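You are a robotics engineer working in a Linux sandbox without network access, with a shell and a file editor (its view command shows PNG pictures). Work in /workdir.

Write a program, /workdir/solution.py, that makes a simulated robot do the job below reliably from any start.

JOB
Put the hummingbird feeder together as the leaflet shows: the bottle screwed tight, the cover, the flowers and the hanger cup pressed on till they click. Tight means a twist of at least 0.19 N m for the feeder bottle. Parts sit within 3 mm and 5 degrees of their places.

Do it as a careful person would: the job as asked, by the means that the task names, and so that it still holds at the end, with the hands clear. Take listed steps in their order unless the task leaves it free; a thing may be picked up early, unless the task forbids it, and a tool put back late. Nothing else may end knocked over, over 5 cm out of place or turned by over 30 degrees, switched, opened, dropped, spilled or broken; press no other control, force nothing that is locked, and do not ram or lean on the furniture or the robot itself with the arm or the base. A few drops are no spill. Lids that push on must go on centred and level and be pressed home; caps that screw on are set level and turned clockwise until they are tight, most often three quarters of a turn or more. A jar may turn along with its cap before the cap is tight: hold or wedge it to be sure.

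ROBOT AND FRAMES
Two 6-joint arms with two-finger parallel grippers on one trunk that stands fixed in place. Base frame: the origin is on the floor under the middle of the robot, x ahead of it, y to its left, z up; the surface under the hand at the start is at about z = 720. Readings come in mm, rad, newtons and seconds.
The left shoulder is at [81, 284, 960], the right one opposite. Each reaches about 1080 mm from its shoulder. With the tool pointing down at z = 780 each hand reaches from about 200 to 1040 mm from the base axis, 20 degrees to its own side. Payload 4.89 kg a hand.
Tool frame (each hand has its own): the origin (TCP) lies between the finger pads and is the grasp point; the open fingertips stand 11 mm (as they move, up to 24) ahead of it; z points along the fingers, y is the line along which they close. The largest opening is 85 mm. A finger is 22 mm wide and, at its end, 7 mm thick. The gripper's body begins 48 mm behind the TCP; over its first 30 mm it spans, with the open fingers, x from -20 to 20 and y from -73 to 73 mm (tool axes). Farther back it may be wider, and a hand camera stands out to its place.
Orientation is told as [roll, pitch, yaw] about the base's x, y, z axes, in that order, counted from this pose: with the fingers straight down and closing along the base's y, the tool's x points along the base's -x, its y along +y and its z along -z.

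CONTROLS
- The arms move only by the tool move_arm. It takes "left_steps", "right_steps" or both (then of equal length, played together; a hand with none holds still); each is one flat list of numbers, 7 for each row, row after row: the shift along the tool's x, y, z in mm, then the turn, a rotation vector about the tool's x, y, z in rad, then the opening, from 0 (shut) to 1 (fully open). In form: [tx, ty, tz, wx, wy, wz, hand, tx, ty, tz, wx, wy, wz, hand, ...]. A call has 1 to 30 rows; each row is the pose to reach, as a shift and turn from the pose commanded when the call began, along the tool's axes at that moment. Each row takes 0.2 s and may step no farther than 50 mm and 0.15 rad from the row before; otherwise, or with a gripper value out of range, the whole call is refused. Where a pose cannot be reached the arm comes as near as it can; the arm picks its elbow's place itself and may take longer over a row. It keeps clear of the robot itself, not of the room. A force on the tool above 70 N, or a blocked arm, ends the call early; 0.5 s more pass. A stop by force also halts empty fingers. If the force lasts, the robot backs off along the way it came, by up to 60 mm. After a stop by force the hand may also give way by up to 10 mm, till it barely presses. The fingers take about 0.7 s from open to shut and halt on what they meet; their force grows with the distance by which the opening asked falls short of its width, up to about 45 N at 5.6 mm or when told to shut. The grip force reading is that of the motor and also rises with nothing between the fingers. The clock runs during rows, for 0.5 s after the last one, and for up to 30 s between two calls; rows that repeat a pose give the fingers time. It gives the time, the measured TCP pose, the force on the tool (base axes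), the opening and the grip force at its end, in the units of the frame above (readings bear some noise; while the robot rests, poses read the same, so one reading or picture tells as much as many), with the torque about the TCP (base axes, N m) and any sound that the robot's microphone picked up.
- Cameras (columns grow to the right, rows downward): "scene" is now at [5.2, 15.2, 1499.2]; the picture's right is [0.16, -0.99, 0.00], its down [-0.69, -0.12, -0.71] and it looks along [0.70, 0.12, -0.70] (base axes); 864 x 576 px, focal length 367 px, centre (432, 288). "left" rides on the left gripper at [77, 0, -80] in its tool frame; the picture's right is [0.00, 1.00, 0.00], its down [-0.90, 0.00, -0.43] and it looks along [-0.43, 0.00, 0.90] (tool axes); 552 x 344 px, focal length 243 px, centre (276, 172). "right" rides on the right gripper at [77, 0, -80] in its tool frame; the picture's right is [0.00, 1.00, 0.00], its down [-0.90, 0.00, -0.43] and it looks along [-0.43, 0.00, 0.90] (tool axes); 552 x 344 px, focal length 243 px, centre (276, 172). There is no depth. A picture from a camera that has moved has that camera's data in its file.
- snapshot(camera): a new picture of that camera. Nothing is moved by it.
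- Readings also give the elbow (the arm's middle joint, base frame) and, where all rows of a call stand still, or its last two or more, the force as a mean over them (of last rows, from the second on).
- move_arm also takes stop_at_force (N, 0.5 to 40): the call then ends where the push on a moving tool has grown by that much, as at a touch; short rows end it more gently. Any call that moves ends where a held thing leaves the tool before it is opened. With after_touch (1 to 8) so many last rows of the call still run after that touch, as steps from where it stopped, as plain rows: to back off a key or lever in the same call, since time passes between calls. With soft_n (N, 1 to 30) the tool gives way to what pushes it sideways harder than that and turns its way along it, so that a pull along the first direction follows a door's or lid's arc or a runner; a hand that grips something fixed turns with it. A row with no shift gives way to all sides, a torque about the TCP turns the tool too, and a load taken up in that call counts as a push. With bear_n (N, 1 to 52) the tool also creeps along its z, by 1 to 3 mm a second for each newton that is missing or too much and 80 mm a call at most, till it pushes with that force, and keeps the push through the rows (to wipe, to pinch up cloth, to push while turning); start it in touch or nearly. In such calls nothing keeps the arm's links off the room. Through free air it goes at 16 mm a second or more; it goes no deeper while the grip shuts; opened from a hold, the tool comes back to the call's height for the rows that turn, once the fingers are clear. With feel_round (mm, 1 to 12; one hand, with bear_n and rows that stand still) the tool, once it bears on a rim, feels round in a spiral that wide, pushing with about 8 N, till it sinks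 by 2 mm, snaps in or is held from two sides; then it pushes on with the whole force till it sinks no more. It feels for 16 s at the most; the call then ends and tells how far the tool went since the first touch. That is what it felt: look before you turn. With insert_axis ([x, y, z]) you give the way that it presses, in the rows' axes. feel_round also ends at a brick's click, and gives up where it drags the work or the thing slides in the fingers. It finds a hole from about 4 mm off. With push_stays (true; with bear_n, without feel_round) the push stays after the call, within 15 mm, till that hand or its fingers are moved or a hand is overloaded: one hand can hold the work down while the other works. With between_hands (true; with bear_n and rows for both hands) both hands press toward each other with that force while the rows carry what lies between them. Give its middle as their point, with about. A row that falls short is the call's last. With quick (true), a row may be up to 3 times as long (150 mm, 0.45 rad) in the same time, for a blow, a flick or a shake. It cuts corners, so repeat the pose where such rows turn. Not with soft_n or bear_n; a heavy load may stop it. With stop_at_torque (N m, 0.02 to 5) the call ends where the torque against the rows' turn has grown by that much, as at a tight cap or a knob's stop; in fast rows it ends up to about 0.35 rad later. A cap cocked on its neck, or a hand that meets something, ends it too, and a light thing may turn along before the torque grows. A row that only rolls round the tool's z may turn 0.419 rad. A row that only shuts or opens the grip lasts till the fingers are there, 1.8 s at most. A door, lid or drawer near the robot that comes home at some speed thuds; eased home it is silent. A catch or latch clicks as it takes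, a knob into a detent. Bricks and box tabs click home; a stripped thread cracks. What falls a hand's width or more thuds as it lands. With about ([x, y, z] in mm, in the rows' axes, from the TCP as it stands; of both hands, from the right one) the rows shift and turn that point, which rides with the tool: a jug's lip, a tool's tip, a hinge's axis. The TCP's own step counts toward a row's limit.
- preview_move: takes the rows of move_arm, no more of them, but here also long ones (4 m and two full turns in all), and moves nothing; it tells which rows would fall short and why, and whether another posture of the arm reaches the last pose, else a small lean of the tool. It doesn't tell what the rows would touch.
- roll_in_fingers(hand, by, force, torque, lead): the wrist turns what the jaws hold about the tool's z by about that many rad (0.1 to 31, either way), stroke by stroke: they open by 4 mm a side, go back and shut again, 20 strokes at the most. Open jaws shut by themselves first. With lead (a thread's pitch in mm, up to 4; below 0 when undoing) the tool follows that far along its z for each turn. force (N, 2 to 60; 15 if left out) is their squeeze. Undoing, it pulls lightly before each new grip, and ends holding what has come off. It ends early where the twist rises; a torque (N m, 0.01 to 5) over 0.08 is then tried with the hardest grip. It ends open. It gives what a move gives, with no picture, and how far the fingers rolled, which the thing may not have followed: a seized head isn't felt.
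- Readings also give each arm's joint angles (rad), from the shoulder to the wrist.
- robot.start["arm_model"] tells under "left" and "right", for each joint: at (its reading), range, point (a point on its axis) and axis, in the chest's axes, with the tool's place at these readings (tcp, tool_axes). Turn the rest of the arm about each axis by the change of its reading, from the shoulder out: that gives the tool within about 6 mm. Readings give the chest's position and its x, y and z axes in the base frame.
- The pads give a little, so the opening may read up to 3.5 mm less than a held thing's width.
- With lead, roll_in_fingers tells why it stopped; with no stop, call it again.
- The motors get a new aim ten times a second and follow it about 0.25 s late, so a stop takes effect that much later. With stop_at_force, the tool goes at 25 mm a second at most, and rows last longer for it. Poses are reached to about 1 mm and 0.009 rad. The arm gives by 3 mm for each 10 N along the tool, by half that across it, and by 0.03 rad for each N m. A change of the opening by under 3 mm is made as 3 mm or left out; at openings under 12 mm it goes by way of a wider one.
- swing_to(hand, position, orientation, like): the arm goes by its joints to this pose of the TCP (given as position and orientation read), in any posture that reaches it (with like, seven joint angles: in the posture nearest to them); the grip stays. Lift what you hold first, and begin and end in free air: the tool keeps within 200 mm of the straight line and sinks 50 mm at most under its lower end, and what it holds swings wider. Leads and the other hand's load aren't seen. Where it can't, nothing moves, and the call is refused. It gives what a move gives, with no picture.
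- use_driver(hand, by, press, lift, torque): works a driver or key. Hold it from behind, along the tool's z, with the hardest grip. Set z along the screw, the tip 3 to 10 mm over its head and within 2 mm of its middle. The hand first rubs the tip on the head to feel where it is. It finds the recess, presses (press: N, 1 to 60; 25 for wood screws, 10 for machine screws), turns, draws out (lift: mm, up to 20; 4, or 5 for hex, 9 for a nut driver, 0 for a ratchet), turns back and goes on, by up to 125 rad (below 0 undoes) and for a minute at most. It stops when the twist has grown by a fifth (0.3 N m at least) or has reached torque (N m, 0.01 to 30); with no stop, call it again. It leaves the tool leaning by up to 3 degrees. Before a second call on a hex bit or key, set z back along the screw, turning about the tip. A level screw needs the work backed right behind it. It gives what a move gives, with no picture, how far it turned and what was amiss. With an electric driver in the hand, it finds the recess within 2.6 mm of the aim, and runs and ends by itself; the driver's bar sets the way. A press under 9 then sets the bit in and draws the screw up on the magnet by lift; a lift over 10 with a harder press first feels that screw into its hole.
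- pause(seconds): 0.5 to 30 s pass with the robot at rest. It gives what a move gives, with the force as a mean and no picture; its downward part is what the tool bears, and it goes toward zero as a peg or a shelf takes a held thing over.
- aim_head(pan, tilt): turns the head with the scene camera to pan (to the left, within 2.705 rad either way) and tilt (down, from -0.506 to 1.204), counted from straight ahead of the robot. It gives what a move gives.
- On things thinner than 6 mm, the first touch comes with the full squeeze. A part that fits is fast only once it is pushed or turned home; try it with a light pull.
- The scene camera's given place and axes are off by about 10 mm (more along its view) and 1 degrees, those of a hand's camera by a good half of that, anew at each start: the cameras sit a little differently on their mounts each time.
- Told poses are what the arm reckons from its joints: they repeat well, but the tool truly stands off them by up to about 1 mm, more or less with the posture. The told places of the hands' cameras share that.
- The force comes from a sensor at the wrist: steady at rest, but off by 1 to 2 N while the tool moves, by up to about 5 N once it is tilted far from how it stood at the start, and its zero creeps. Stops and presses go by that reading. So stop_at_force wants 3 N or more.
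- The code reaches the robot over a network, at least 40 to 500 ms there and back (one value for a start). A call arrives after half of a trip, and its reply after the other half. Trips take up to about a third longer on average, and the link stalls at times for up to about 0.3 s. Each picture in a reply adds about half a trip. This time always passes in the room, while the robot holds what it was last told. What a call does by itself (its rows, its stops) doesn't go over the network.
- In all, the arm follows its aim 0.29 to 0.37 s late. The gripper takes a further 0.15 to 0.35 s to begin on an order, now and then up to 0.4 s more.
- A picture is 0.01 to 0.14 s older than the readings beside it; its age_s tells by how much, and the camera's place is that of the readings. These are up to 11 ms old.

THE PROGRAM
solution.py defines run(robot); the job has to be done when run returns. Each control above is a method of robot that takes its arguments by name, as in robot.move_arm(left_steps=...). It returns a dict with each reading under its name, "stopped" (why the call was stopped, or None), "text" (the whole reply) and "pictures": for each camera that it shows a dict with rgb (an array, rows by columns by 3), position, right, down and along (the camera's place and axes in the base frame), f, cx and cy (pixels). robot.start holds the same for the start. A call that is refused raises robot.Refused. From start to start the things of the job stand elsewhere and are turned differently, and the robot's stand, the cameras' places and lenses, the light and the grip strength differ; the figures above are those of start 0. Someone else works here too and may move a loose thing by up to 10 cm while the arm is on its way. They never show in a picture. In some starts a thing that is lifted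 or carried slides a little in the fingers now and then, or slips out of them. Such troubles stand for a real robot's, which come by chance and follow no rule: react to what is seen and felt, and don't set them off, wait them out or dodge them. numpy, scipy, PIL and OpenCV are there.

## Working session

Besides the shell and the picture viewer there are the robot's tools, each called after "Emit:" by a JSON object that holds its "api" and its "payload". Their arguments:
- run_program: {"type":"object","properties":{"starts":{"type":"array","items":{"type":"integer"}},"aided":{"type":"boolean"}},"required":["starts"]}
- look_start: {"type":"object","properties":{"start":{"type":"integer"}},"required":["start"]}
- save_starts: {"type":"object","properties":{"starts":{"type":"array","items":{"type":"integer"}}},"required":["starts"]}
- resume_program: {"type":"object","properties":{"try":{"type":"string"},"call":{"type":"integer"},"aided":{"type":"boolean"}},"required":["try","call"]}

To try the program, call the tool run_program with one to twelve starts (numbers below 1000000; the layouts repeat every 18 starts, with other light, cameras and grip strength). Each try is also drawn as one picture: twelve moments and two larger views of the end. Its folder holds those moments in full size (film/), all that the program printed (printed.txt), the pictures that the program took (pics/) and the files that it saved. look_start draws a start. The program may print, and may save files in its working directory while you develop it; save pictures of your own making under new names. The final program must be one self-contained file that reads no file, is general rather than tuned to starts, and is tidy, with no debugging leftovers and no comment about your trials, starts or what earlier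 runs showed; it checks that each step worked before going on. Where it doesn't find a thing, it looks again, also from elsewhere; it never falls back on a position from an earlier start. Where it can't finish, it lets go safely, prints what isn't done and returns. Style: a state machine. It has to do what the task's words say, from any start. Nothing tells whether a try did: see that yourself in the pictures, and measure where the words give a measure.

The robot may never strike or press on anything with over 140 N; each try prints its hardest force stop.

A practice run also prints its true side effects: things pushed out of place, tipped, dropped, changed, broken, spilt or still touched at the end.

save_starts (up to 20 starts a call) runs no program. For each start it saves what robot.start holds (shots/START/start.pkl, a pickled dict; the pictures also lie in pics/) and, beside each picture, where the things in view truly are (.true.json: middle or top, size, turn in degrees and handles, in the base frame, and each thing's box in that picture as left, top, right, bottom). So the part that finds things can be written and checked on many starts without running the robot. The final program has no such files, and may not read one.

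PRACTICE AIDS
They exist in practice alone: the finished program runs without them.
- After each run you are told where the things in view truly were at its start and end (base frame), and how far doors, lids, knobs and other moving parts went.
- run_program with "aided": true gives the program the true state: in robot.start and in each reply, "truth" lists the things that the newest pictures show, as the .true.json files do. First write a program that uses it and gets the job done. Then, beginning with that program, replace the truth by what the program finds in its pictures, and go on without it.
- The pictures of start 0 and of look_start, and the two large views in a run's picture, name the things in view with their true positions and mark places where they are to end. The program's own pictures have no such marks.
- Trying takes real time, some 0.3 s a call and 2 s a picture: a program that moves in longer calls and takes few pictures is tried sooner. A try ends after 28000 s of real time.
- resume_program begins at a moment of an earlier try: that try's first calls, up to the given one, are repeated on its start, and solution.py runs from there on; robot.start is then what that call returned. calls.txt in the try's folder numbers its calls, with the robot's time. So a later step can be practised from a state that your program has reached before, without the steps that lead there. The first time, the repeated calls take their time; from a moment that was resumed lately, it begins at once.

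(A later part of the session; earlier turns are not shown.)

```bash
cd /workdir; cat dev/d_arm.py dev/harness.py
```

```text
# ---------------------------------------------------------------------------------------- arms

UPPER_ARM, FOREARM, SIDE_OFFSET, WRIST_LINK, TOOL_LENGTH = 425.0, 392.0, 134.0, 100.0, 242.0
JOINT_LOW = np.array([-2.0, -1.0, 0.3, -0.2, 0.45, -2.95])
JOINT_HIGH = np.array([2.0, 1.9, 2.6, 4.0, 2.7, 2.95])
FULL_GAP, SHUT_GAP = 85.0, 0.8


class Setback(Exception):
    """A step did not work out. It may leave a stray part, which can have come to rest on anything."""

    def __init__(self, text, stray=None):
        super().__init__(text)
        self.stray = stray


class Link:
    """The robot, with its newest readings, and how often a catch was heard to click in or to pop out."""

    def __init__(self, robot):
        self.robot, self.readings = robot, dict(robot.start)
        self.clicks = self.pops = 0

    def call(self, control, **arguments):
        try:
            reply = getattr(self.robot, control)(**arguments)
        except self.robot.Refused as refusal:
            raise Setback(f"{control} was refused: {refusal}") from refusal
        self.readings.update(reply)
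        sounds = " ".join(row for row in reply["text"].splitlines() if "heard" in row)
        self.clicks += sounds.count("snap") + sounds.count("click")
        self.pops += sounds.count("pop")
        return reply


def camera_pose(picture):
    axes = np.stack([picture["right"], picture["down"], picture["along"]], axis=1)
    return Pose(picture["position"], Rotation.from_matrix(axes).as_matrix())


@lru_cache
def hand_balls(gap):
    """Balls (x, y, z, radius, in the tool's axes) that fill fingers, gripper and camera."""
    tip, half = fingertip(gap), gap / 2
    balls = []
    for side in (-1, 1):
        balls += [(x, side * y, z, 0) for x in (-11, -4, 4, 11) for y in (half, half + 7.5)
                  for z in (tip, tip - 9, tip - 18, tip - 28)]
        balls += [(0, side * (half + 8), tip - 26, 8), (0, side * (half + 10), tip - 46, 14)]
        balls += [(0, side * y, -66, 22) for y in (14, 22 + 0.19 * gap, 28 + 0.29 * gap)]
        balls += [(76, side * 16, -88, 22)]
    balls += [(0, 0, -100, 44), (45, 0, -100, 22), (0, 0, -140, 46), (0, 0, -190, 52)]
    return np.array(balls, float)


def load_balls(thing):
    """Points on a held thing, in the same form."""
    rings = [circle(r, z, count=max(8, int(r / 2.5))) for r, z0, z1 in thing.shape.drums
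             for z in np.linspace(z0, z1, 2 + int((z1 - z0) / 30))]
    points = thing.pose.outer(np.vstack(rings))
    return np.column_stack([points, np.zeros(len(points))])


class Arm:
    """One arm: its readings, its kinematics, its moves and its camera."""

    def __init__(self, link, name):
        self.link, self.name = link, name
        self.side = 1 if name == "left" else -1
        self.base = np.array([60.0, 420.0 * self.side, 960.0])
        self.parking = Pose((450, 600 * self.side, 1080), turn(0.3 * self.side * Z) @ DOWN)
        self.opening = min(self.gap, FULL_GAP)
        self.mount = self.pose.inverse() @ camera_pose(link.readings["pictures"][name])
        self.calibrated, self.wood = False, None
        self.load = None        # the held thing, in the tool's axes
        self.idle_push = 0.0    # what the force sensor last read upward in free air

    def reading(self, name):
        return np.array(self.link.readings[f"{self.name}_{name}"], float)

    @property
    def pose(self):
        return Pose(self.reading("position"),
                    Rotation.from_euler("xyz", self.reading("orientation")).as_matrix() @ DOWN)

    @property
    def gap(self):
        return float(self.reading("finger_gap"))

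    @property
    def joints(self):
        return np.delete(self.reading("joint angles"), 2)

    @property
    def held(self):
        return Thing(self.load.shape, self.pose @ self.load.pose)

    def solve(self, pose):
        """Joint angles for a pose of the tool, or None where the arm has no comfortable posture."""
        wrist = pose.p - TOOL_LENGTH * pose.z - self.base
        out = np.hypot(wrist[0], wrist[1])
        if out < 280:
            return None
        pan = bearing(wrist) + self.side * np.arcsin(SIDE_OFFSET / out)
        rest = turn(-pan * Z) @ pose.R @ DOWN
        pitch = np.arctan2(rest[0, 2], rest[2, 2])
        r = np.sqrt(out ** 2 - SIDE_OFFSET ** 2) - WRIST_LINK * np.cos(pitch)
        z = wrist[2] + WRIST_LINK * np.sin(pitch)
        cosine = (r * r + z * z - UPPER_ARM ** 2 - FOREARM ** 2) / (2 * UPPER_ARM * FOREARM)
        elbow = np.arccos(np.clip(cosine, -1, 1))
        lift = np.arctan2(r, z) - np.arctan2(FOREARM * np.sin(elbow), UPPER_ARM + FOREARM * cosine)
        joints = np.array([-self.side * pan, lift, elbow, lift + elbow - pitch,
                           np.pi / 2 - self.side * np.arcsin(np.clip(rest[1, 2], -1, 1)),
                           self.side * np.arctan2(rest[1, 0], rest[1, 1])])
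        return joints if np.all((joints > JOINT_LOW) & (joints < JOINT_HIGH)) else None

    def chain(self, joints):
        """The tool's pose at these joint angles, and balls that fill forearm and wrist."""
        pan, pitch = turn(-self.side * joints[0] * Z), joints[1] + joints[2] - joints[3]
        R = (pan @ turn(pitch * Y) @ turn(self.side * (joints[4] - np.pi / 2) * X)
             @ turn(self.side * joints[5] * Z) @ DOWN)
        elbow = UPPER_ARM * turn(joints[1] * Y)[:, 2]
        end = elbow + FOREARM * turn((joints[1] + joints[2]) * Y)[:, 2]
        offset = end - self.side * SIDE_OFFSET * Y
        wrist = offset + WRIST_LINK * turn(pitch * Y)[:, 0]
        centres = self.base + np.array([*np.linspace(elbow, end, 6), (end + offset) / 2, offset, wrist]) @ pan.T
        return Pose(centres[-1] + TOOL_LENGTH * R[:, 2], R), np.column_stack([centres, np.full(9, 66.0)])

    def balls(self, joints, gap, load=None):
        """Balls that fill the arm, its hand and what it holds."""
        pose, arm = self.chain(joints)
        hand = np.vstack([hand_balls(gap)] + ([load_balls(load)] if load else []))
        return np.vstack([np.column_stack([pose.outer(hand[:, :3]), hand[:, 3]]), arm])

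    def strain(self, joints):
        """How awkward a posture is."""
        return (8 * max(0.0, 0.7 - joints[2]) + 0.4 * joints[5] ** 2 + 2 * (joints[4] - np.pi / 2) ** 2
                + 2 * max(0.0, 1.4 - joints[3]) + 4 * max(0.0, joints[2] - 2.2))

    def play(self, poses, **options):
        """One call through these poses. Gives why it was stopped, if it was."""
        back = self.pose.inverse()
        steps = [float(number) for step in (back @ pose for pose in poses)
                 for number in (*step.p, *turn_vector(step.R), self.opening / FULL_GAP)]
        stopped = self.link.call("move_arm", **{f"{self.name}_steps": steps}, **options)["stopped"]
        slipped = "left the tool" in (stopped or "")
        if slipped:
            self.link.call("pause", seconds=0.8)
        if self.load and self.gap < SHUT_GAP:
            thing, self.load = self.held, None
            raise Setback(f"the {thing.shape.name} has slipped out of the fingers", thing)
        if slipped:
            reached = np.argmin([length(pose.p - self.pose.p) + 300 * pose.angle_to(self.pose) for pose in poses])
            return self.play(poses[reached:], **options)
        return stopped

    def follow(self, path):
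        """Goes along a path through free air, at half the pace with a load."""
        if self.load:
            path = [pose for a, b in zip([self.pose] + path, path) for pose in line(a, b, 22.5)]
        for first in range(0, len(path), 28):
            piece = path[first:first + 28]
            stopped = self.play(piece + piece[-1:] * 2)
            if length(self.reading("contact_force")) > 13:
                raise Setback(f"the {self.name} hand has run into something")
            if not stopped and 4 < length(self.pose.p - piece[-1].p) < 30:
                stopped = self.play(piece[-1:] * 2)
            if stopped or length(self.pose.p - piece[-1].p) > 12 or self.pose.angle_to(piece[-1]) > 0.06:
                raise Setback(f"the {self.name} arm fell short ({stopped})")
        self.idle_push = np.clip(self.reading("contact_force")[2], -5, 5)

    def move(self, goal):
        self.follow(line(self.pose, goal))

    def feel(self, goal, force, step=5.0):
        """Goes straight toward the goal. Tells whether it was stopped by a touch."""
        path = line(self.pose, goal, step)
        for first in range(0, len(path), 29):
            piece = path[first:first + 29]
            if self.play(piece + piece[-1:], stop_at_force=force):
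                return True
        return False

    def press(self, force, rows=10, **options):
        """Pushes straight down with this force."""
        pose, push = self.pose, float(np.clip(force + self.idle_push, 1, 52))
        return self.play([pose] * rows, bear_n=push, insert_axis=[float(c) for c in -Z @ pose.R], **options)

    def set_gap(self, gap):
        self.opening = float(np.clip(gap, 0, FULL_GAP))
        self.link.call("move_arm", **{f"{self.name}_steps": [0.0] * 6 + [self.opening / FULL_GAP]})

    def view(self, picture, tool, gap):
        """A picture of this hand's camera, blind where the fingers are."""
        view = View(picture, tool @ self.mount, self.wood)
        self.wood = view.wood
        return view.without([tool.outer(solid) for solid in finger_solids(gap)], 3)

    def photograph(self):
        return self.link.call("snapshot", camera=self.name)["pictures"][self.name], self.pose, self.gap

    def look(self):
        return self.view(*self.photograph())


def line(start, goal, step=40.0):
    count = int(max(length(goal.p - start.p) / step, start.angle_to(goal) / 0.13)) + 1
    return [start.toward(goal, (k + 1) / count) for k in range(count)]




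# ==== dev harness
import pickle as _pk, time as _time, traceback as _tb
_LOG=[]; _run=run; _T={}
_NAMES={'feeder dish':'dish','feeder cover':'cover','feeder flower':'flower','feeder bottle':'bottle','hanger cup':'cup'}
_call=Link.call
def _logged(self,control,**a):
    rep=_call(self,control,**a)
    _T['n']=_T.get('n',0)+1
    extra=[l for l in rep['text'].split('\n') if l.strip() and not l.startswith(('clock','left_','right_','chest','head','left joints','right joints','stopped in'))]
    if control=='snapshot':
        _T['truth']=rep.get('truth')
        _LOG.append(dict(n=_T['n'],cam=a['camera'],pic=rep['pictures'][a['camera']],truth=rep.get('truth'),tag=_T.get('state'),
            read={k:v for k,v in self.readings.items() if k.startswith(('left_','right_'))},notes=[]))
    else:
        h='left' if 'left_steps' in a else 'right'
        r=self.readings
        opts={k:v for k,v in a.items() if not k.endswith('steps') and k!='insert_axis'}
        _F.write(f"{_T['n']} t{r['clock']} {control} {h} n{len(a.get(h+'_steps',[]))//7} {opts} p{r[h+'_position']} F{r[h+'_contact_force']} Tz{r[h+'_torque'][2]} gap{r[h+'_finger_gap']} {(rep['stopped'] or '')[:70]} {extra or ''}\n"); _F.flush()
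    return rep
Link.call=_logged
def _dbg(*a):
    _F.write('   # '+' '.join(str(x) for x in a)+'\n'); _F.flush()
def _cmp(t):
    n=t.shape.name
    c=t.pose.p+t.pose.z*{'dish':13,'cover':16.5,'flower':12,'bottle':80,'cup':29.5,'flower block':9,'bottle block':12,'dish with cover':35.8}.get(t.shape.name,0)
    s=f"{t.shape.name} {c.round(0)} tilt{t.tilt/DEG:.1f} s{t.score:.2f}"
    T=[T for T in _T.get('truth') or [] if _NAMES.get(T['name'],T['name'])==n]
    if T:
        T=min(T,key=lambda T:length(c-T['centre'])); s+=f" ERR{(c-T['centre']).round(1)} truetilt{T['tilt']}"
    if _LOG: _LOG[-1]['notes'].append((t.shape.name,t.pose.p,t.pose.R))
    return s
_detect=detect
def detect(view,shapes,area=TABLE_AREA):
    r=_detect(view,shapes,area)
    if _T.get('state')!='survey':
        _LOG[-1]['camera']=(view.camera.p,view.camera.R)
        for t in r: _dbg('pic',len(_LOG)-1,'det',_cmp(t))
    return r
_strays=detect_strays
def detect_strays(views,shape,near,guesses):
    r=_strays(views,shape,near,guesses)
    _T['truth']=[T for e in _LOG[-len(views):] for T in e['truth'] or []] if views else []
    _LOG[-1]['search']=dict(shape=shape.name,near=near,guesses=[(g.p,g.R) for g in guesses],views=[(v.camera.p,v.camera.R,v.hidden>0.5,v.wood) for v in views])
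    for t in r: _dbg('pic',len(_LOG)-1,'stray',_cmp(t),'propped' if t.propped else '')
    seen={(tuple(T['centre']),T['tilt']) for T in _T['truth'] if _NAMES.get(T['name'])==shape.name}
    _dbg('true',shape.name,sorted(seen)[:6],len(views),'views')
    return r
_fit_held=fit_held
def fit_held(view,shape,tool,expected,*a,**k):
    f=_fit_held(view,shape,tool,expected,*a,**k); _LOG[-1]['camera']=(view.camera.p,view.camera.R)
    _LOG[-1]['expected']=(shape.name,expected.p,expected.R)
    _dbg('pic',len(_LOG)-1,'held',_cmp(Thing(shape,f.pose,f.support)),f'seen{f.seen:.2f} surp{f.surprise:.1f} dfoot',((f.pose.p-expected.p)@tool.R).round(1),'dang',round(angle_between(f.pose.z,expected.z)/DEG,1),'foot',f.pose.p.round(1))
    _T['foot']=(f.pose.p,tool,shape)
    return f
def _wrap(name):
    f=getattr(Job,name)
    def g(self,*a,**k):
        _T['state']=name; _dbg('STATE',name,f'cpu{_time.process_time():.0f}')
        try: r=f(self,*a,**k)
        except Setback: raise
        except Exception: print('BUG',_tb.format_exc()[-500:]); raise
        if name=='survey':
            _T['truth']=[T for e in _LOG for T in e['truth'] or []]
            for t in self.things: _dbg('map',_cmp(t))
            for arm in self.arms: _dbg('mount',arm.name,arm.mount.p.round(2),turn_vector(arm.mount.R).round(4))
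        return r
    g.__name__=name
    setattr(Job,name,g)
for _n in Job.STATES if hasattr(Job,'STATES') else ('survey','search','choose','approach','pick','lift','press_home','lay_down','mount','screw','inspect','recover','finish'):
    if hasattr(Job,_n): _wrap(_n)
def _off(job):
    if not _T.get('foot'): return ''
    p,tool,shape=_T.pop('foot'); hs=job.feeder.pose.outer(np.array(HOLE_PLACES if shape is FLOWER else [0*X]))
    d=min((level(p-h) for h in hs),key=length); a=unit(level(tool.x))
    return f'off x{d@a:.2f} y{d@np.cross(Z,a):.2f} z{p[2]-TABLE:.1f}'
_see=Job.track_feeder
def _track(self,view,*a,**k):
    r=_see(self,view,*a,**k); _LOG[-1]['camera']=(view.camera.p,view.camera.R)
    _dbg('pic',len(_LOG)-1,'feeder',r,_cmp(self.feeder),f'yaw{bearing(self.feeder.pose.x)/DEG:.1f}',_off(self)); return r
Job.track_feeder=_track
def run(robot):
    global _F
    _F=open('trace.txt','w')
    import builtins; _p=builtins.print
    globals()['print']=lambda *a:(_p(*a),_dbg('PRINT',*a))
    try: _run(robot)
    except Exception: _p(_tb.format_exc()[-900:]); _dbg(_tb.format_exc())
    finally: _pk.dump(_LOG,open('log.pkl','wb'))
```

```bash
cd /workdir; cat dev/e_plan.py
```

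```text
# ------------------------------------------------------------------------------------ planning

CARRY_FLOOR = TABLE + 64        # nothing that lies on the table stands this high
WORK_PLACE = np.array([660.0, 60.0, TABLE])
OUT_OF_REACH = -999.0
FRONT_MARGIN = 640.0            # nearer to the robot than this, what slips out may roll off the table
BACK_WALL, SIDE_LIMITS = 1230.0, (-760.0, 800.0)
# For lying parts: the slant between tool and axis in degrees, and grips as (z on the axis, width, bites).
LYING_GRIPS = {BOTTLE: (45, [(z, 55, (19, 11)) for z in (112, 128, 90, 65)] + [(13, 27, (9, 4))]),
               CUP: (46, [(24.5, 48, (15, 9))]),
               FLOWER: (27, [(22.6, 30, (6,))])}


class Room:
    """What an arm has to keep clear of."""

    def __init__(self, things, balls):
        self.things, self.balls = things, balls

    def clearance(self, balls):
        """How far these balls keep from the table, the things and the other arm."""
        centres, radii = balls[:, :3], balls[:, 3]
        low, high = (centres - radii[:, None]).min(axis=0), (centres + radii[:, None]).max(axis=0)
        if high[0] > BACK_WALL or low[1] < SIDE_LIMITS[0] or high[1] > SIDE_LIMITS[1]:
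            return OUT_OF_REACH
        gaps = [40.0, 3 * (low[2] - TABLE)]
        for thing in self.things:
            near = length(centres - thing.middle) - radii < 40 + 1.5 * max(thing.shape.radius, 1.6 * thing.shape.middle)
            if near.any():
                margin = 6 if thing.shape is LEAFLET else 0
                gaps.append((thing.distance(centres[near]) - radii[near]).min() - margin)
        apart = length(centres[:, None] - self.balls[None, :, :3]) - radii[:, None] - self.balls[None, :, 3]
        return min(*gaps, apart.min(initial=99.0) - 10)

    def along(self, arm, poses, gap, load=None):
        """The least clearance at these poses; far below zero if one is out of reach."""
        postures = [arm.solve(pose) for pose in poses]
        if any(joints is None for joints in postures):
            return OUT_OF_REACH
        return min(self.clearance(arm.balls(joints, gap, load)) for joints in postures)


def raised(arm, pose, z):
    """The pose lifted to this height, and drawn in as far as the arm's reach asks."""
    pose = pose.shifted(max(0.0, z - pose.p[2]) * Z)
    inward = unit(level(arm.base - pose.p))
    return next((near for near in (pose.shifted(d * inward) for d in range(0, 200, 10))
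                 if arm.solve(near) is not None), pose)


def swing(arm, start, goal, straight):
    """From one pose to another, the tool turning as it does when the joints move evenly."""
    ends = [arm.joints if arm.solve(start) is None else arm.solve(start), arm.solve(goal)]
    if ends[1] is None:
        return None
    count = int(max(length(goal.p - start.p) / 40, np.abs(ends[1] - ends[0])[3:].max() / 0.13)) + 1
    while True:
        shares = np.arange(1, count + 1) / count
        path = [arm.chain(ends[0] + share * (ends[1] - ends[0]))[0] for share in shares]
        if straight:
            path = [Pose(start.p + share * (goal.p - start.p), pose.R) for share, pose in zip(shares, path)]
        if all(length(b.p - a.p) < 45 and a.angle_to(b) < 0.135 for a, b in zip([start] + path, path)):
            return path
        count += 1 + count // 8


def route(arm, start, goal, room):
    """The lowest path that stays clear: up, across and down. None if there is none."""
    gap = max(arm.gap, arm.opening)
    at_ends = [room.along(arm, [pose], gap, arm.load) for pose in (start, goal)]
    far = length(level(goal.p - start.p)) > 25 or start.angle_to(goal) > 0.3
    least = 18 if far else np.clip(min(at_ends) - 3, -5, 18)
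    for rise, straight in product((0, 20, 45, 75, 110, 160, 220, 300), (True, False)):
        height = (min if rise == 0 else max)(start.p[2], goal.p[2]) + max(rise - 20, 0)
        up, down = raised(arm, start, height), raised(arm, goal, height)
        across = swing(arm, up, down, straight)
        if across is None or room.along(arm, across, gap, arm.load) < least:
            continue
        lowest = min((balls[:, 2] - balls[:, 3]).min()
                     for balls in (arm.balls(arm.solve(pose), gap, arm.load) for pose in across))
        legs = [line(start, up, 20), line(down, goal, 20)]
        if (lowest > CARRY_FLOOR or not far) and all(
                room.along(arm, leg, gap, arm.load) > min(10, end - 3) for leg, end in zip(legs, at_ends)):
            return line(start, up) + [up] + across + [down] + line(down, goal)
    return None


def way(arm, goal, room):
    """A route from where the arm is, with a detour to one side if need be."""
    start = arm.pose
    if goal is None or arm.solve(goal) is None:
        raise Setback(f"the {arm.name} arm can't get there")
    path = route(arm, start, goal, room)
    for end, aside in product((start, goal), (130 * arm.side * Y, -130 * X, -130 * arm.side * Y)):
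        via = end.shifted(aside + 30 * Z)
        if path is None and room.along(arm, [via], max(arm.gap, arm.opening), arm.load) > 20:
            legs = route(arm, start, via, room), route(arm, via, goal, room)
            path = legs[0] + legs[1] if all(legs) else None
    if path is None:
        raise Setback(f"no clear way for the {arm.name} arm")
    return path


def viewpoint(arm, target, distance, room, roll=0.0, side=0.0, leans=(0, 10, 20, 30, 40, 50)):
    """A pose from which the hand camera sees the target above the fingers, or None."""
    outward = bearing(target - arm.base) + side
    for lean, aside in product(leans, (0, 30, -30, 60, -60)):
        R = turn((outward + aside * DEG) * Z) @ turn(-lean * DEG * Y) @ turn(roll * Z) @ DOWN
        pose = Pose(target - R @ arm.mount.outer(distance * unit(np.array([0, -0.17, 1.0]))), R)
        if room.along(arm, [pose], max(arm.gap, arm.opening), arm.load) > 25:
            return pose
    return None


@dataclass
class Grasp:
    """The tool's pose on a part, with the finger gaps on it and on the way to it."""
    pose: Pose
    width: float
    opening: float
    cost: float
    direct: bool        # the part can be fitted from this grasp, without laying it down anew

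    @property
    def standoff(self):
        away = Z - self.pose.z
        return self.pose.shifted(away * 78 / away[2])

    def spans(self, gap):
        """Whether fingers that have shut to this gap hold what they were meant to."""
        return gap > SHUT_GAP and abs(gap - self.width) < min(8, 0.6 * self.width + 1)


def pinch(point, closing, approach, lean, width, bite):
    """The tool's pose with its fingertips so far past the point, leaning about the closing line."""
    z = turn(lean * DEG * closing) @ approach
    return Pose(point - (fingertip(width) - bite) * z, axes_from(z, np.cross(closing, z)))


def standing_grasps(thing):
    """Grasps from above, all round the thing and at several leans."""
    shape, foot = thing.shape, thing.pose.p
    for k in range(24):
        closing = heading(k * 15 * DEG + (bearing(thing.pose.x) if shape is DISH else 0))
        for lean in (0, 10, -10, 20, -20, 30, -30, 40, -40, 50, -50):
            sine, cosine, cost = abs(np.sin(lean * DEG)), np.cos(lean * DEG), abs(lean) / 3
            if shape is DISH and k % 4 == 2 and abs(lean) <= 40:
                for side in (-1, 1):
                    point = foot + side * 56 * closing + 22 * Z
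                    yield Grasp(pinch(point, closing, -Z, lean, 3.6, 8.5), 3.6, 19, cost, True)
            elif shape is COVER and abs(lean) <= 40:
                point = foot + (PLATE_TOP + 2 + 10 * cosine + 11 * sine) * thing.pose.z
                yield Grasp(pinch(point, closing, -Z, lean, 41, 10), 41, 62, cost, True)
            elif shape is CUP:
                yield Grasp(pinch(thing.middle, closing, -Z, lean, 48, 12), 48, 68, cost, True)
            elif shape is BOTTLE and abs(lean) == 40:
                pose = pinch(foot + 112 * thing.pose.z, closing, -Z, lean, 55, 19)
                yield Grasp(pose, 55, 72, 0, pose.x[2] < 0)
            elif shape is FLOWER and thing.pose.z[2] > 0:
                pose = pinch(thing.middle, closing, -Z, lean, 30, min(8.5, (10.3 - 9 * sine) / cosine))
                edge_on = 30 * max(0.0, -0.2 - pose.x[2])       # from the low side, the camera can't tell its distance
                yield Grasp(pose.shifted(2 * np.sign(pose.x[2].round(3)) * pose.x), 30, 46, cost + edge_on,
                            abs(lean) < 50)


def lying_grasps(thing):
    """Grasps across the axis. The first grip is direct where the tool slants from the top, its camera below."""
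    shape, axis = thing.shape, thing.pose.z
    slant, grips = LYING_GRIPS[shape]
    across, best_lean = unit(np.cross(Z, axis)), thing.tilt / DEG - slant
    leans = [lean for lean in (best_lean + 7, best_lean, best_lean - 7, 15, 0, -20, -35) if abs(lean) < 60]
    for (place, width, bites), roll, lean, side in product(grips, range(-50, 51, 10), leans, (1, -1)):
        rolled = turn(roll * DEG * axis)
        for bite in bites:
            pose = pinch(thing.pose.p + place * axis, side * rolled @ across, -rolled @ Z, side * lean, width, bite)
            direct = abs(lean - best_lean) < 8 and place == grips[0][0] and pose.x @ axis < 0
            cost = abs(lean - best_lean) / 2 if direct else abs(lean) / 8 + abs(place - shape.middle) / 10
            yield Grasp(pose, width, width + 16, cost + abs(roll) / 3 + (bites[0] - bite) / 2, direct)
    if shape is FLOWER:
        for roll, side in product(range(-40, 41, 20), (1, -1)):
            outward = turn(roll * DEG * axis) @ np.cross(axis, across)
            pose = pinch(thing.middle + 9.5 * outward, side * axis, -outward, 0, 2.7, 0)
            yield Grasp(pose, 2.7, 14, 10 + abs(roll) / 5, False)


def shank_grasps(thing):
    """Grasps of a head-down flower by its body or its stem, with the corners of the pads."""
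    axis = thing.pose.z
    for roll, slant, side in product(np.arange(24) * 15 * DEG, np.array([40, 55, 70, 85]) * DEG, (1, -1)):
        radial = thing.pose.R @ heading(roll)
        approach, closing = np.cos(slant) * axis + np.sin(slant) * radial, side * np.cross(axis, radial)
        for place, width, bite in ((14.5, 16, 4), (4.5, 8, 3)) if approach[2] < -0.5 else ():
            point = thing.pose.p + place * axis - (10.5 - bite) * np.cross(approach, side * closing)
            cost = angle_between(approach, -Z) / DEG / 4 + 16 - width
            yield Grasp(pinch(point, closing, approach, 0, width, bite), width, width + 13, cost, False)


def grasps_of(thing):
    lying = thing.shape in LYING_GRIPS and 0.3 < thing.tilt < 2.8
    yield from lying_grasps(thing) if lying else standing_grasps(thing)
    if thing.shape is FLOWER and thing.tilt > 1.5:
        yield from shank_grasps(thing)


def best_grasp(arm, thing, room, follow_up, turning=0.0):
    """The cheapest grasp that the arm can make, or None. follow_up(grasp) is the cost of what comes after."""
    candidates = []
    for grasp in grasps_of(thing):
        joints = arm.solve(grasp.pose)
        if joints is not None:
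            grasp.cost += arm.strain(joints) + 25 * (not grasp.direct) + turning * arm.pose.angle_to(grasp.pose)
            candidates.append(grasp)
    best, tries, least = None, 0, 1.0 if thing.propped else 2.5
    for grasp in sorted(candidates, key=lambda grasp: grasp.cost):
        limit = best.cost if best else np.inf
        if grasp.cost > limit - 2 or (best and tries > (12 if best.direct else 30)):
            break
        clear = room.along(arm, [grasp.pose], grasp.opening)
        if clear > least:
            clear = min(clear, room.along(arm, [grasp.pose], grasp.width),
                        room.along(arm, [grasp.pose.toward(grasp.standoff, k) for k in (0.2, 0.5, 1)], grasp.opening))
        if clear > least and grasp.cost + 60 / clear < limit:
            tries += 1
            grasp.cost += 60 / clear + follow_up(grasp)
            if grasp.cost < limit:
                best = grasp
    return best


def upright_poses(pose, foot, yaws):
    """A thing stood upright on this point by the shortest turn, then turned about its axis."""
    R = turn_onto(pose.z, Z) @ pose.R
    return [Pose(foot, turn((yaw - bearing(R[:, 0])) * Z) @ R) for yaw in yaws]


def lying_poses(arm, load, place):
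    """Poses in which a held thing can be left at this place, handy for the next grasp."""
    shape, axis = load.shape, load.pose.z
    tilts = {BOTTLE: (90,), CUP: (90,), FLOWER: (62, 90)}.get(shape, (0,))
    if shape is FLOWER and axis[2] < -0.93:
        tilts = (0,)
    poses = []
    for tilt, aside, drop in product(np.array(tilts) * DEG, np.arange(-75, 76, 25) * DEG, (0, 3, 6)):
        up = np.cos(tilt) * axis + np.sin(tilt) * unit(axis * axis[2] - Z)
        R = turn_onto(up, Z) @ load.pose.R
        R = turn((bearing(arm.base - place) + aside - bearing(R[:, 2] if tilt else R[:, 0])) * Z) @ R
        poses.append(on_table(shape, place, R).shifted(drop * Z))
    return poses


def best_placing(arm, load, poses, room, gap, extra_cost=lambda tool: 0.0):
    """The cost and the best of these poses of a held thing; an endless cost if none will do."""
    best, options = (np.inf, None), []
    for pose in poses:
        tool = pose @ load.pose.inverse()
        joints = arm.solve(tool)
        if joints is not None and tool.z[2] < -0.5 and arm.solve(tool.shifted(45 * Z)) is not None:
            options.append((arm.strain(joints) + extra_cost(tool) + pose.p[2] - poses[0].p[2], joints, pose))
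    for cost, joints, pose in sorted(options, key=lambda option: option[0]):
        if cost < best[0] - 0.2:
            clear = room.clearance(arm.balls(joints, gap))
            if clear > 0.7 and cost + 12 / clear < best[0]:
                best = cost + 12 / clear, pose
    return best


def place_worth(places, things, near, radius):
    """How good places are for something of this radius: roomy, near, in reach, off the edge. -inf if taken."""
    distances = [thing.distance(places + 15 * Z) for thing in things] + [np.full(len(places), 999.0)]
    room = np.min(distances, axis=0) - radius
    worth = np.minimum(room, 35) - 0.15 * length(places - near) - 0.5 * np.maximum(places[:, 0] - 740, 0)
    worth -= 0.25 * np.maximum(FRONT_MARGIN - places[:, 0], 0)
    return np.where(room > 8, worth, -np.inf)


def free_places(things, near, radius):
    """A few places on the table round which this radius is free, well apart and the best first."""
    places = corners(np.arange(540, 821, 20), np.arange(-260, 461, 20), [TABLE])
    worth = place_worth(places, things, near, radius)
    chosen = []
    while len(chosen) < 3 and worth.max() > -np.inf:
        chosen.append(places[np.argmax(worth)])
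        worth[length(places - chosen[-1]) < 70] = -np.inf
    return chosen


def is_good_place(place, things):
    """Whether the dish stands about as well where it is as it would anywhere else."""
    best = free_places(things, WORK_PLACE, 90)[:1]
    worth = place_worth(np.array([place] + best), things, WORK_PLACE, 90)
    return worth[0] >= worth[-1] - 10
```

```bash
cd /workdir; grep -n -E "^(25[0-9]|26[0-4]) " runs/044_start3033/trace.txt | cut -c1-260; echo; python3 /tmp/lat2.py 044; python3 /tmp/lat2.py 030; python3 /tmp/lat2.py 029; cat /tmp/lat2.py
```

```text
303:251 t579.0 move_arm left n30 {} p[665.7, 171.4, 990.7] F[-0.7, -0.8, -0.7] Tz-0.06 gap47.5  
304:252 t580.9 move_arm left n6 {} p[665.9, 131.4, 991.4] F[-0.6, -0.9, -0.6] Tz-0.06 gap47.5  
307:254 t584.3 move_arm left n13 {} p[663.1, 250.6, 946.4] F[-0.6, -1.5, -0.3] Tz-0.05 gap47.5  
310:256 t585.7 move_arm left n3 {} p[662.2, 249.7, 941.8] F[-0.4, -1.1, -0.4] Tz-0.04 gap47.5  
311:257 t587.3 move_arm left n11 {'stop_at_force': 4} p[662.7, 250.0, 936.8] F[-0.4, -0.7, 0.1] Tz-0.04 gap47.5 stopped in row 5 (left hand): the force on the tool changed by as much 
312:258 t589.0 move_arm left n8 {'stop_at_force': 7} p[663.0, 250.1, 932.0] F[-1.0, -0.7, 1.9] Tz-0.06 gap47.5 stopped in row 6 (left hand): the force on the tool changed by as much 
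313:259 t591.7 move_arm left n10 {'bear_n': 14.6, 'soft_n': 1.5} p[662.8, 250.1, 931.7] F[-0.3, -0.8, 14.3] Tz-0.03 gap47.5  
314:260 t594.4 move_arm left n10 {'bear_n': 22.6, 'soft_n': 1.5} p[662.8, 249.9, 931.5] F[-0.7, -0.1, 21.6] Tz-0.03 gap47.5  
315:261 t597.0 move_arm left n10 {'bear_n': 30.6, 'soft_n': 1.5} p[662.6, 250.2, 930.2] F[0.4, -0.9, 30.9] Tz-0.06 gap47.5  ['heard: snap, pop']
316:262 t598.9 move_arm left n6 {'bear_n': 1.6, 'soft_n': 1.5} p[661.6, 251.3, 930.4] F[-2.1, -1.0, 2.9] Tz-0.03 gap47.5  
318:263 t600.1 move_arm left n1 {} p[661.6, 251.3, 929.2] F[-0.5, -1.3, -0.3] Tz-0.05 gap66.5  
319:264 t601.4 move_arm left n3 {} p[661.3, 229.9, 950.6] F[-0.9, -1.0, -0.7] Tz-0.1 gap66.5  

start3008 l dir-89 F(1.0,0.3,13) d(0.2,0.1) F(0.6,1.3,3) d(0.3,-0.1)
start3010 l dir-89 F(0.5,-1.7,16) d(-1.1,0.4) F(0.7,-1.2,22) d(-1.1,0.1) F(1.3,0.2,30) d(-1.0,-0.6) F(-0.9,-0.5,3) d(-0.2,-1.0)
start3012 l dir-89 F(-0.2,0.6,9) d(-0.3,0.4) F(0.1,0.5,14) d(-0.5,0.5) F(0.3,-0.8,23) d(-0.5,0.6) F(0.7,0.8,30) d(-0.8,0.1) F(-1.6,-0.3,3) d(-0.2,-0.6)
start3016 l dir-95 F(0.3,-1.5,13) d(0.1,0.6) F(-0.4,-0.2,2) d(0.6,-0.1)
start3018 l dir-97 F(-0.5,-0.5,16) d(-0.1,0.2) F(0.6,-0.7,23) d(0.2,0.4) F(-0.7,0.4,3) d(0.0,-0.3)
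start3021 l dir88 F(-0.6,0.7,9) d(-0.3,-0.3) F(-0.2,1.0,16) d(-0.3,-0.4) F(0.7,1.6,23) d(-0.8,-0.3) F(0.1,-0.2,31) d(-0.5,0.5) F(-0.5,-0.2,1) d(1.2,0.7)
start3025 l dir-89 F(0.4,0.5,15) d(-0.6,0.3) F(-0.5,-0.2,22) d(-0.7,0.6) F(-0.0,-0.2,32) d(-0.8,0.6) F(0.6,1.7,38) d(-0.6,0.1) F(-0.1,-0.3,4) d(-0.2,-1.4)
start3029 l dir-90 F(0.2,0.5,15) d(-0.9,0.6) F(0.6,0.2,21) d(-1.2,0.7) F(-0.1,1.0,3) d(-1.0,-0.1)
start3033 l dir89 F(0.3,-0.1,15) d(0.4,-0.6) F(1.0,0.3,22) d(0.2,-0.6) F(0.2,-0.8,31) d(0.5,-0.4) F(0.1,1.7,3) d(1.6,0.6)
start3040 l dir90 F(-0.1,1.0,16) d(-0.1,0.1) F(0.8,0.3,23) d(-0.5,0.4) F(-0.1,1.8,29) d(-0.1,0.4) F(-0.1,0.4,3) d(0.6,1.7)
start3041 l dir-89 F(-0.1,-1.4,15) d(-0.3,0.2) F(0.4,-1.5,22) d(-0.5,-0.3) F(-1.4,0.1,3) d(-0.3,-0.7)
start3006 l dir-91 F(1.2,-3.2,29) d(0.4,0.1)
start3007 l dir-89 F(1.8,-4.9,26) d(0.3,0.2)
start3009 l dir-90 F(0.8,-4.0,26) d(0.2,-0.3)
start3011 l dir-89 F(0.2,-2.2,29) d(-0.3,0.5) F(0.0,-3.3,37) d(-0.1,0.2)
start3013 l dir-89 F(1.8,-4.6,26) d(-0.8,0.2)
start3014 l dir-91 F(1.6,-4.4,28) d(-0.8,1.0)
start3015 l dir-89 F(3.1,-4.8,29) d(-0.4,0.9)
start3017 l dir-89 F(1.4,-3.9,26) d(-0.4,0.7)
start3019 l dir91 F(1.7,2.3,24) d(-0.9,-0.8) F(2.8,3.3,34) d(-1.1,-0.7)
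start3020 l dir89 F(1.0,0.9,29) d(-1.0,-0.6) F(3.1,2.3,38) d(-0.6,-0.2)
start3022 l dir90 F(0.3,0.0,9) d(-0.2,-0.7) F(0.9,1.7,27) d(-0.5,-1.0) F(3.3,6.8,38) d(-0.3,-0.7)
start3023 l dir-91 F(0.8,-1.9,27) d(-0.8,-0.0)
start2002 l dir-16 F(-0.5,0.8,28) d(-0.4,-0.0)
start2003 l dir-28 F(2.1,-0.3,28) d(-0.1,0.4)
start2004 l dir-15 F(0.6,0.6,29) d(-0.2,-0.1)
start2005 l dir-16 F(0.5,0.5,28) d(0.6,-0.3)
start2006 l dir-31 F(0.6,1.5,26) d(0.3,-0.2)
start2007 l dir-0 F(0.6,0.8,28) d(0.5,0.0)
start2008 l dir-16 F(-0.7,-0.3,29) d(-1.0,0.4)
start2009 l dir0 F(0.9,1.1,30) d(-0.4,-0.6)
start2010 l dir-20 F(0.2,0.4,9) d(-0.5,-0.8) F(-1.9,1.5,27) d(-1.3,-0.9)
start2011 l dir-16 F(0.0,-0.1,8) d(-0.6,0.3) F(-1.2,0.8,26) d(-0.6,0.0) F(-0.6,1.3,35) d(-0.8,0.4)
start2013 l dir-16 F(0.1,0.1,27) d(-0.0,0.5)
import sys,glob,re
exec(open('/tmp/ld.py').read())
for d in sorted(sum((glob.glob('/workdir/runs/'+a+'*') for a in sys.argv[1:]),[])):
    try: t=open(d+'/trace.txt').read().split('\n')
    except: continue
    idx=[i for i,l in enumerate(t) if 'the cup is pressed home' in l]
    if not idx: continue
    i=idx[-1]; F=lambda l,k='F':np.array([float(x) for x in re.search(k+r'\[(.*?)\]',l).group(1).split(',')])
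    j=max(k for k in range(i) if 'move_arm' in t[k] and ' {} ' in t[k]); z=F(t[j]); p0=F(t[j],' p')
    back=F([l for l in t[i:] if 'move_arm' in l][1],' p')-F(t[i-1],' p'); a=-unit(level(back)); b=np.cross(Z,a)
    out=[]
    for l in t[j+1:i]:
        if 'bear_n' in l and "n': 2}" not in l: f=F(l)-z; q=F(l,' p')-p0; out.append(f"F({f@a:.1f},{f@b:.1f},{f[2]:.0f}) d({q@a:.1f},{q@b:.1f})")
    print(d[-9:],t[j].split()[3][0],f'dir{bearing(a)/DEG:.0f}',' '.join(out))
```

```bash
cd /workdir; sed -n 262,320p dev/f_job.py; grep -n "def detect_strays" -A62 dev/c_vision.py
```

```text
        self.feeder.pose = Pose(pose.p, turn((old + wrapped(bearing(pose.x) - old, period)) * Z))

    def vantages(self, arm, view, hover, rise):
        """Poses near the hover, from which the camera sees the feeder past the load; the best first."""
        ring = self.feeder.pose.outer(np.vstack([circle(RING_RADIUS, RING_Z), circle(50, 30)]))
        ahead, room = unit(level(hover.x + 2 * hover.z * (abs(hover.z[2]) < 0.8))), self.room(arm)
        options = []
        for back, side in product((0, -60, 60, -120, 120, -180), (0, -70, 70, -135, 135)):
            pose = hover.shifted(back * ahead + side * np.cross(Z, ahead) + (rise + 30 * bool(back or side)) * Z)
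            shown = view.shows(view.project((arm.pose @ pose.inverse()).outer(ring))).mean()
            off_course = np.hypot(back, side) + max(0.0, FRONT_MARGIN - pose.p[0]) * (arm.load.shape in (BOTTLE, CUP))
            options.append((min(shown, 0.85) - off_course / 450, pose))
        return [pose for _, pose in sorted(options, key=lambda option: -option[0])
                if pose.p[0] > TABLE_AREA[0][0] + 70 and room.along(arm, [pose], arm.gap, arm.load) > 12]

    def watch_feeder(self, arm, hover):
        """Measures where the feeder is, with the hand that holds a part; if it has gone, looks from higher up."""
        view = arm.look().without(solids_of(arm.held), 3)
        for rise, choice in ((0, 0), (170, 0), (0, 0), (240, 3), (0, 1)):
            poses = self.vantages(arm, view, hover(), rise)
            if len(poses) > choice:
                self.travel(arm, poses[choice])
                view = self.look_at_load(arm)
                if rise:
                    self.spot_feeder(view)
                elif self.track_feeder(view):
                    return
        raise Setback("the feeder is not where it was")

    def refit(self, view, pose):
        """The part fitted closely from a pose that it is thought to have."""
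        shape = self.part.shape
        ways = freedom(1.5 * np.eye(3), 0.05 * np.eye(3)) if self.part.propped else table_freedom(shape, pose, 5)
        return fit_outline(self.without_twins(view), shape, pose, ways, (8, 3, 2))

    def look_for_part(self, arm, reach):
        """Brings the part and its neighbours up to date. Tells whether the part was seen."""
        view, part = self.without_known(arm.look()), self.part
        shapes = [DISH] * (part is self.feeder) + self.loose_shapes()
        table = view if part is self.feeder else view.without(solids_of(*self.assembly()), 3)
        found = [thing for thing in detect(table, shapes, around(part.middle, reach))
                 if thing.score > 0.66 or length(thing.middle - part.middle) < 15]
        for known in self.things:
            same = [thing for thing in found if thing.shape is known.shape and known is not part and not known.propped
                    and length(level(thing.middle - known.middle)) < (20 if known.shape is FLOWER else 140)]
            if same:
                found.remove(same[0])
                known.pose = same[0].pose
        fresh = min((thing for thing in found if thing.shape is part.shape and not part.propped),
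                    key=lambda thing: length(thing.middle - part.middle), default=None)
        kept = self.refit(view, part.pose)
        if fresh and (len(part.shape.tilts) == 1 or self.refit(view, fresh.pose).support > kept.support + 0.04):
            part.pose = fresh.pose
        elif kept.support > (0.25 if part.propped else 0.5):
            part.pose = kept.pose
        else:
            return part.propped and kept.seen < 0.3
        return True

522:def detect_strays(views, shape, near, guesses):
523-    """The things of this shape that several views show near a place, however and wherever they rest."""
524-    poses = guesses + [pose for spot in spots_in_space(views, shape, near) for pose in rough_poses(views, shape, spot)]
525-    return distinct([thing for thing in (settle_freely(views, shape, pose) for pose in poses) if thing.score > 0.55])
526-
527-
528-def fit_held(view, shape, tool, expected, just_gripped):
529-    """The pose of a thing between the fingers, which may have slid or swung from the expected one.
530-
531-    A flower is too small to tell its distance well, so there the expected pose counts for more.
532-    """
533-    def ways(shift, slide, swing):
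534-        across = [unit(v - expected.z * (v @ expected.z)) for v in (np.cross(tool.y, expected.z), tool.y)]
535-        return freedom([shift * unit(np.cross(tool.y, Z)), 0.7 * tool.y, slide * Z],
536-                       [1.5 * DEG * across[0], swing * DEG * across[1]]
537-                       + [0.3 * expected.z] * (shape in (FLOWER, COVER)))
538-
539-    def fitted(pose, ways, reaches):
540-        if shape is FLOWER:
541-            poses = [Pose(pose.p, pose.R @ turn(spin * DEG * Z)) for spin in range(-36, 36, 9)]
542-            pose = max(poses, key=lambda pose: fit_outline(view, shape, pose, ways, reaches[:2]).support)
543-        fit = fit_outline(view, shape, pose, ways, reaches)
544-        if shape is COVER:
545-            fit.pose = fit_outline(view, shape, with_hole_yaw(view, shape, fit.pose), ways, (2, 2), True).pose
546-        return fit
547-
548-    likely = (1.5, 0.7, 2) if shape is not FLOWER else (1.5, 0.4, 4) if just_gripped else (0.3, 0.3, 2)
549-    best = fitted(expected, ways(*likely), (6, 3, 2, 2))
550-    if best.support < 0.7 or best.surprise > 3.5:
551-        pads = tool.outer(12 * Z)
552-        poses = [expected.turned(turn(swing * DEG * tool.y), pads) for swing in (0, -12, 12, -25, 25)]
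553-        poses += [expected.shifted(-sunk * Z) for sunk in (6, -6, 14)]
554-        poses += [expected.shifted(slid * expected.z) for slid in (-40, -20, 20, 40) if shape is BOTTLE]
555-        for pose in poses:
556-            fit = fitted(pose, ways(3, 6, 10), (16, 8, 4, 2, 2))
557-            if fit.support > 1.12 * best.support and fit.seen > 0.7 * best.seen:
558-                best = fit
559-    return best
560-
561-
```

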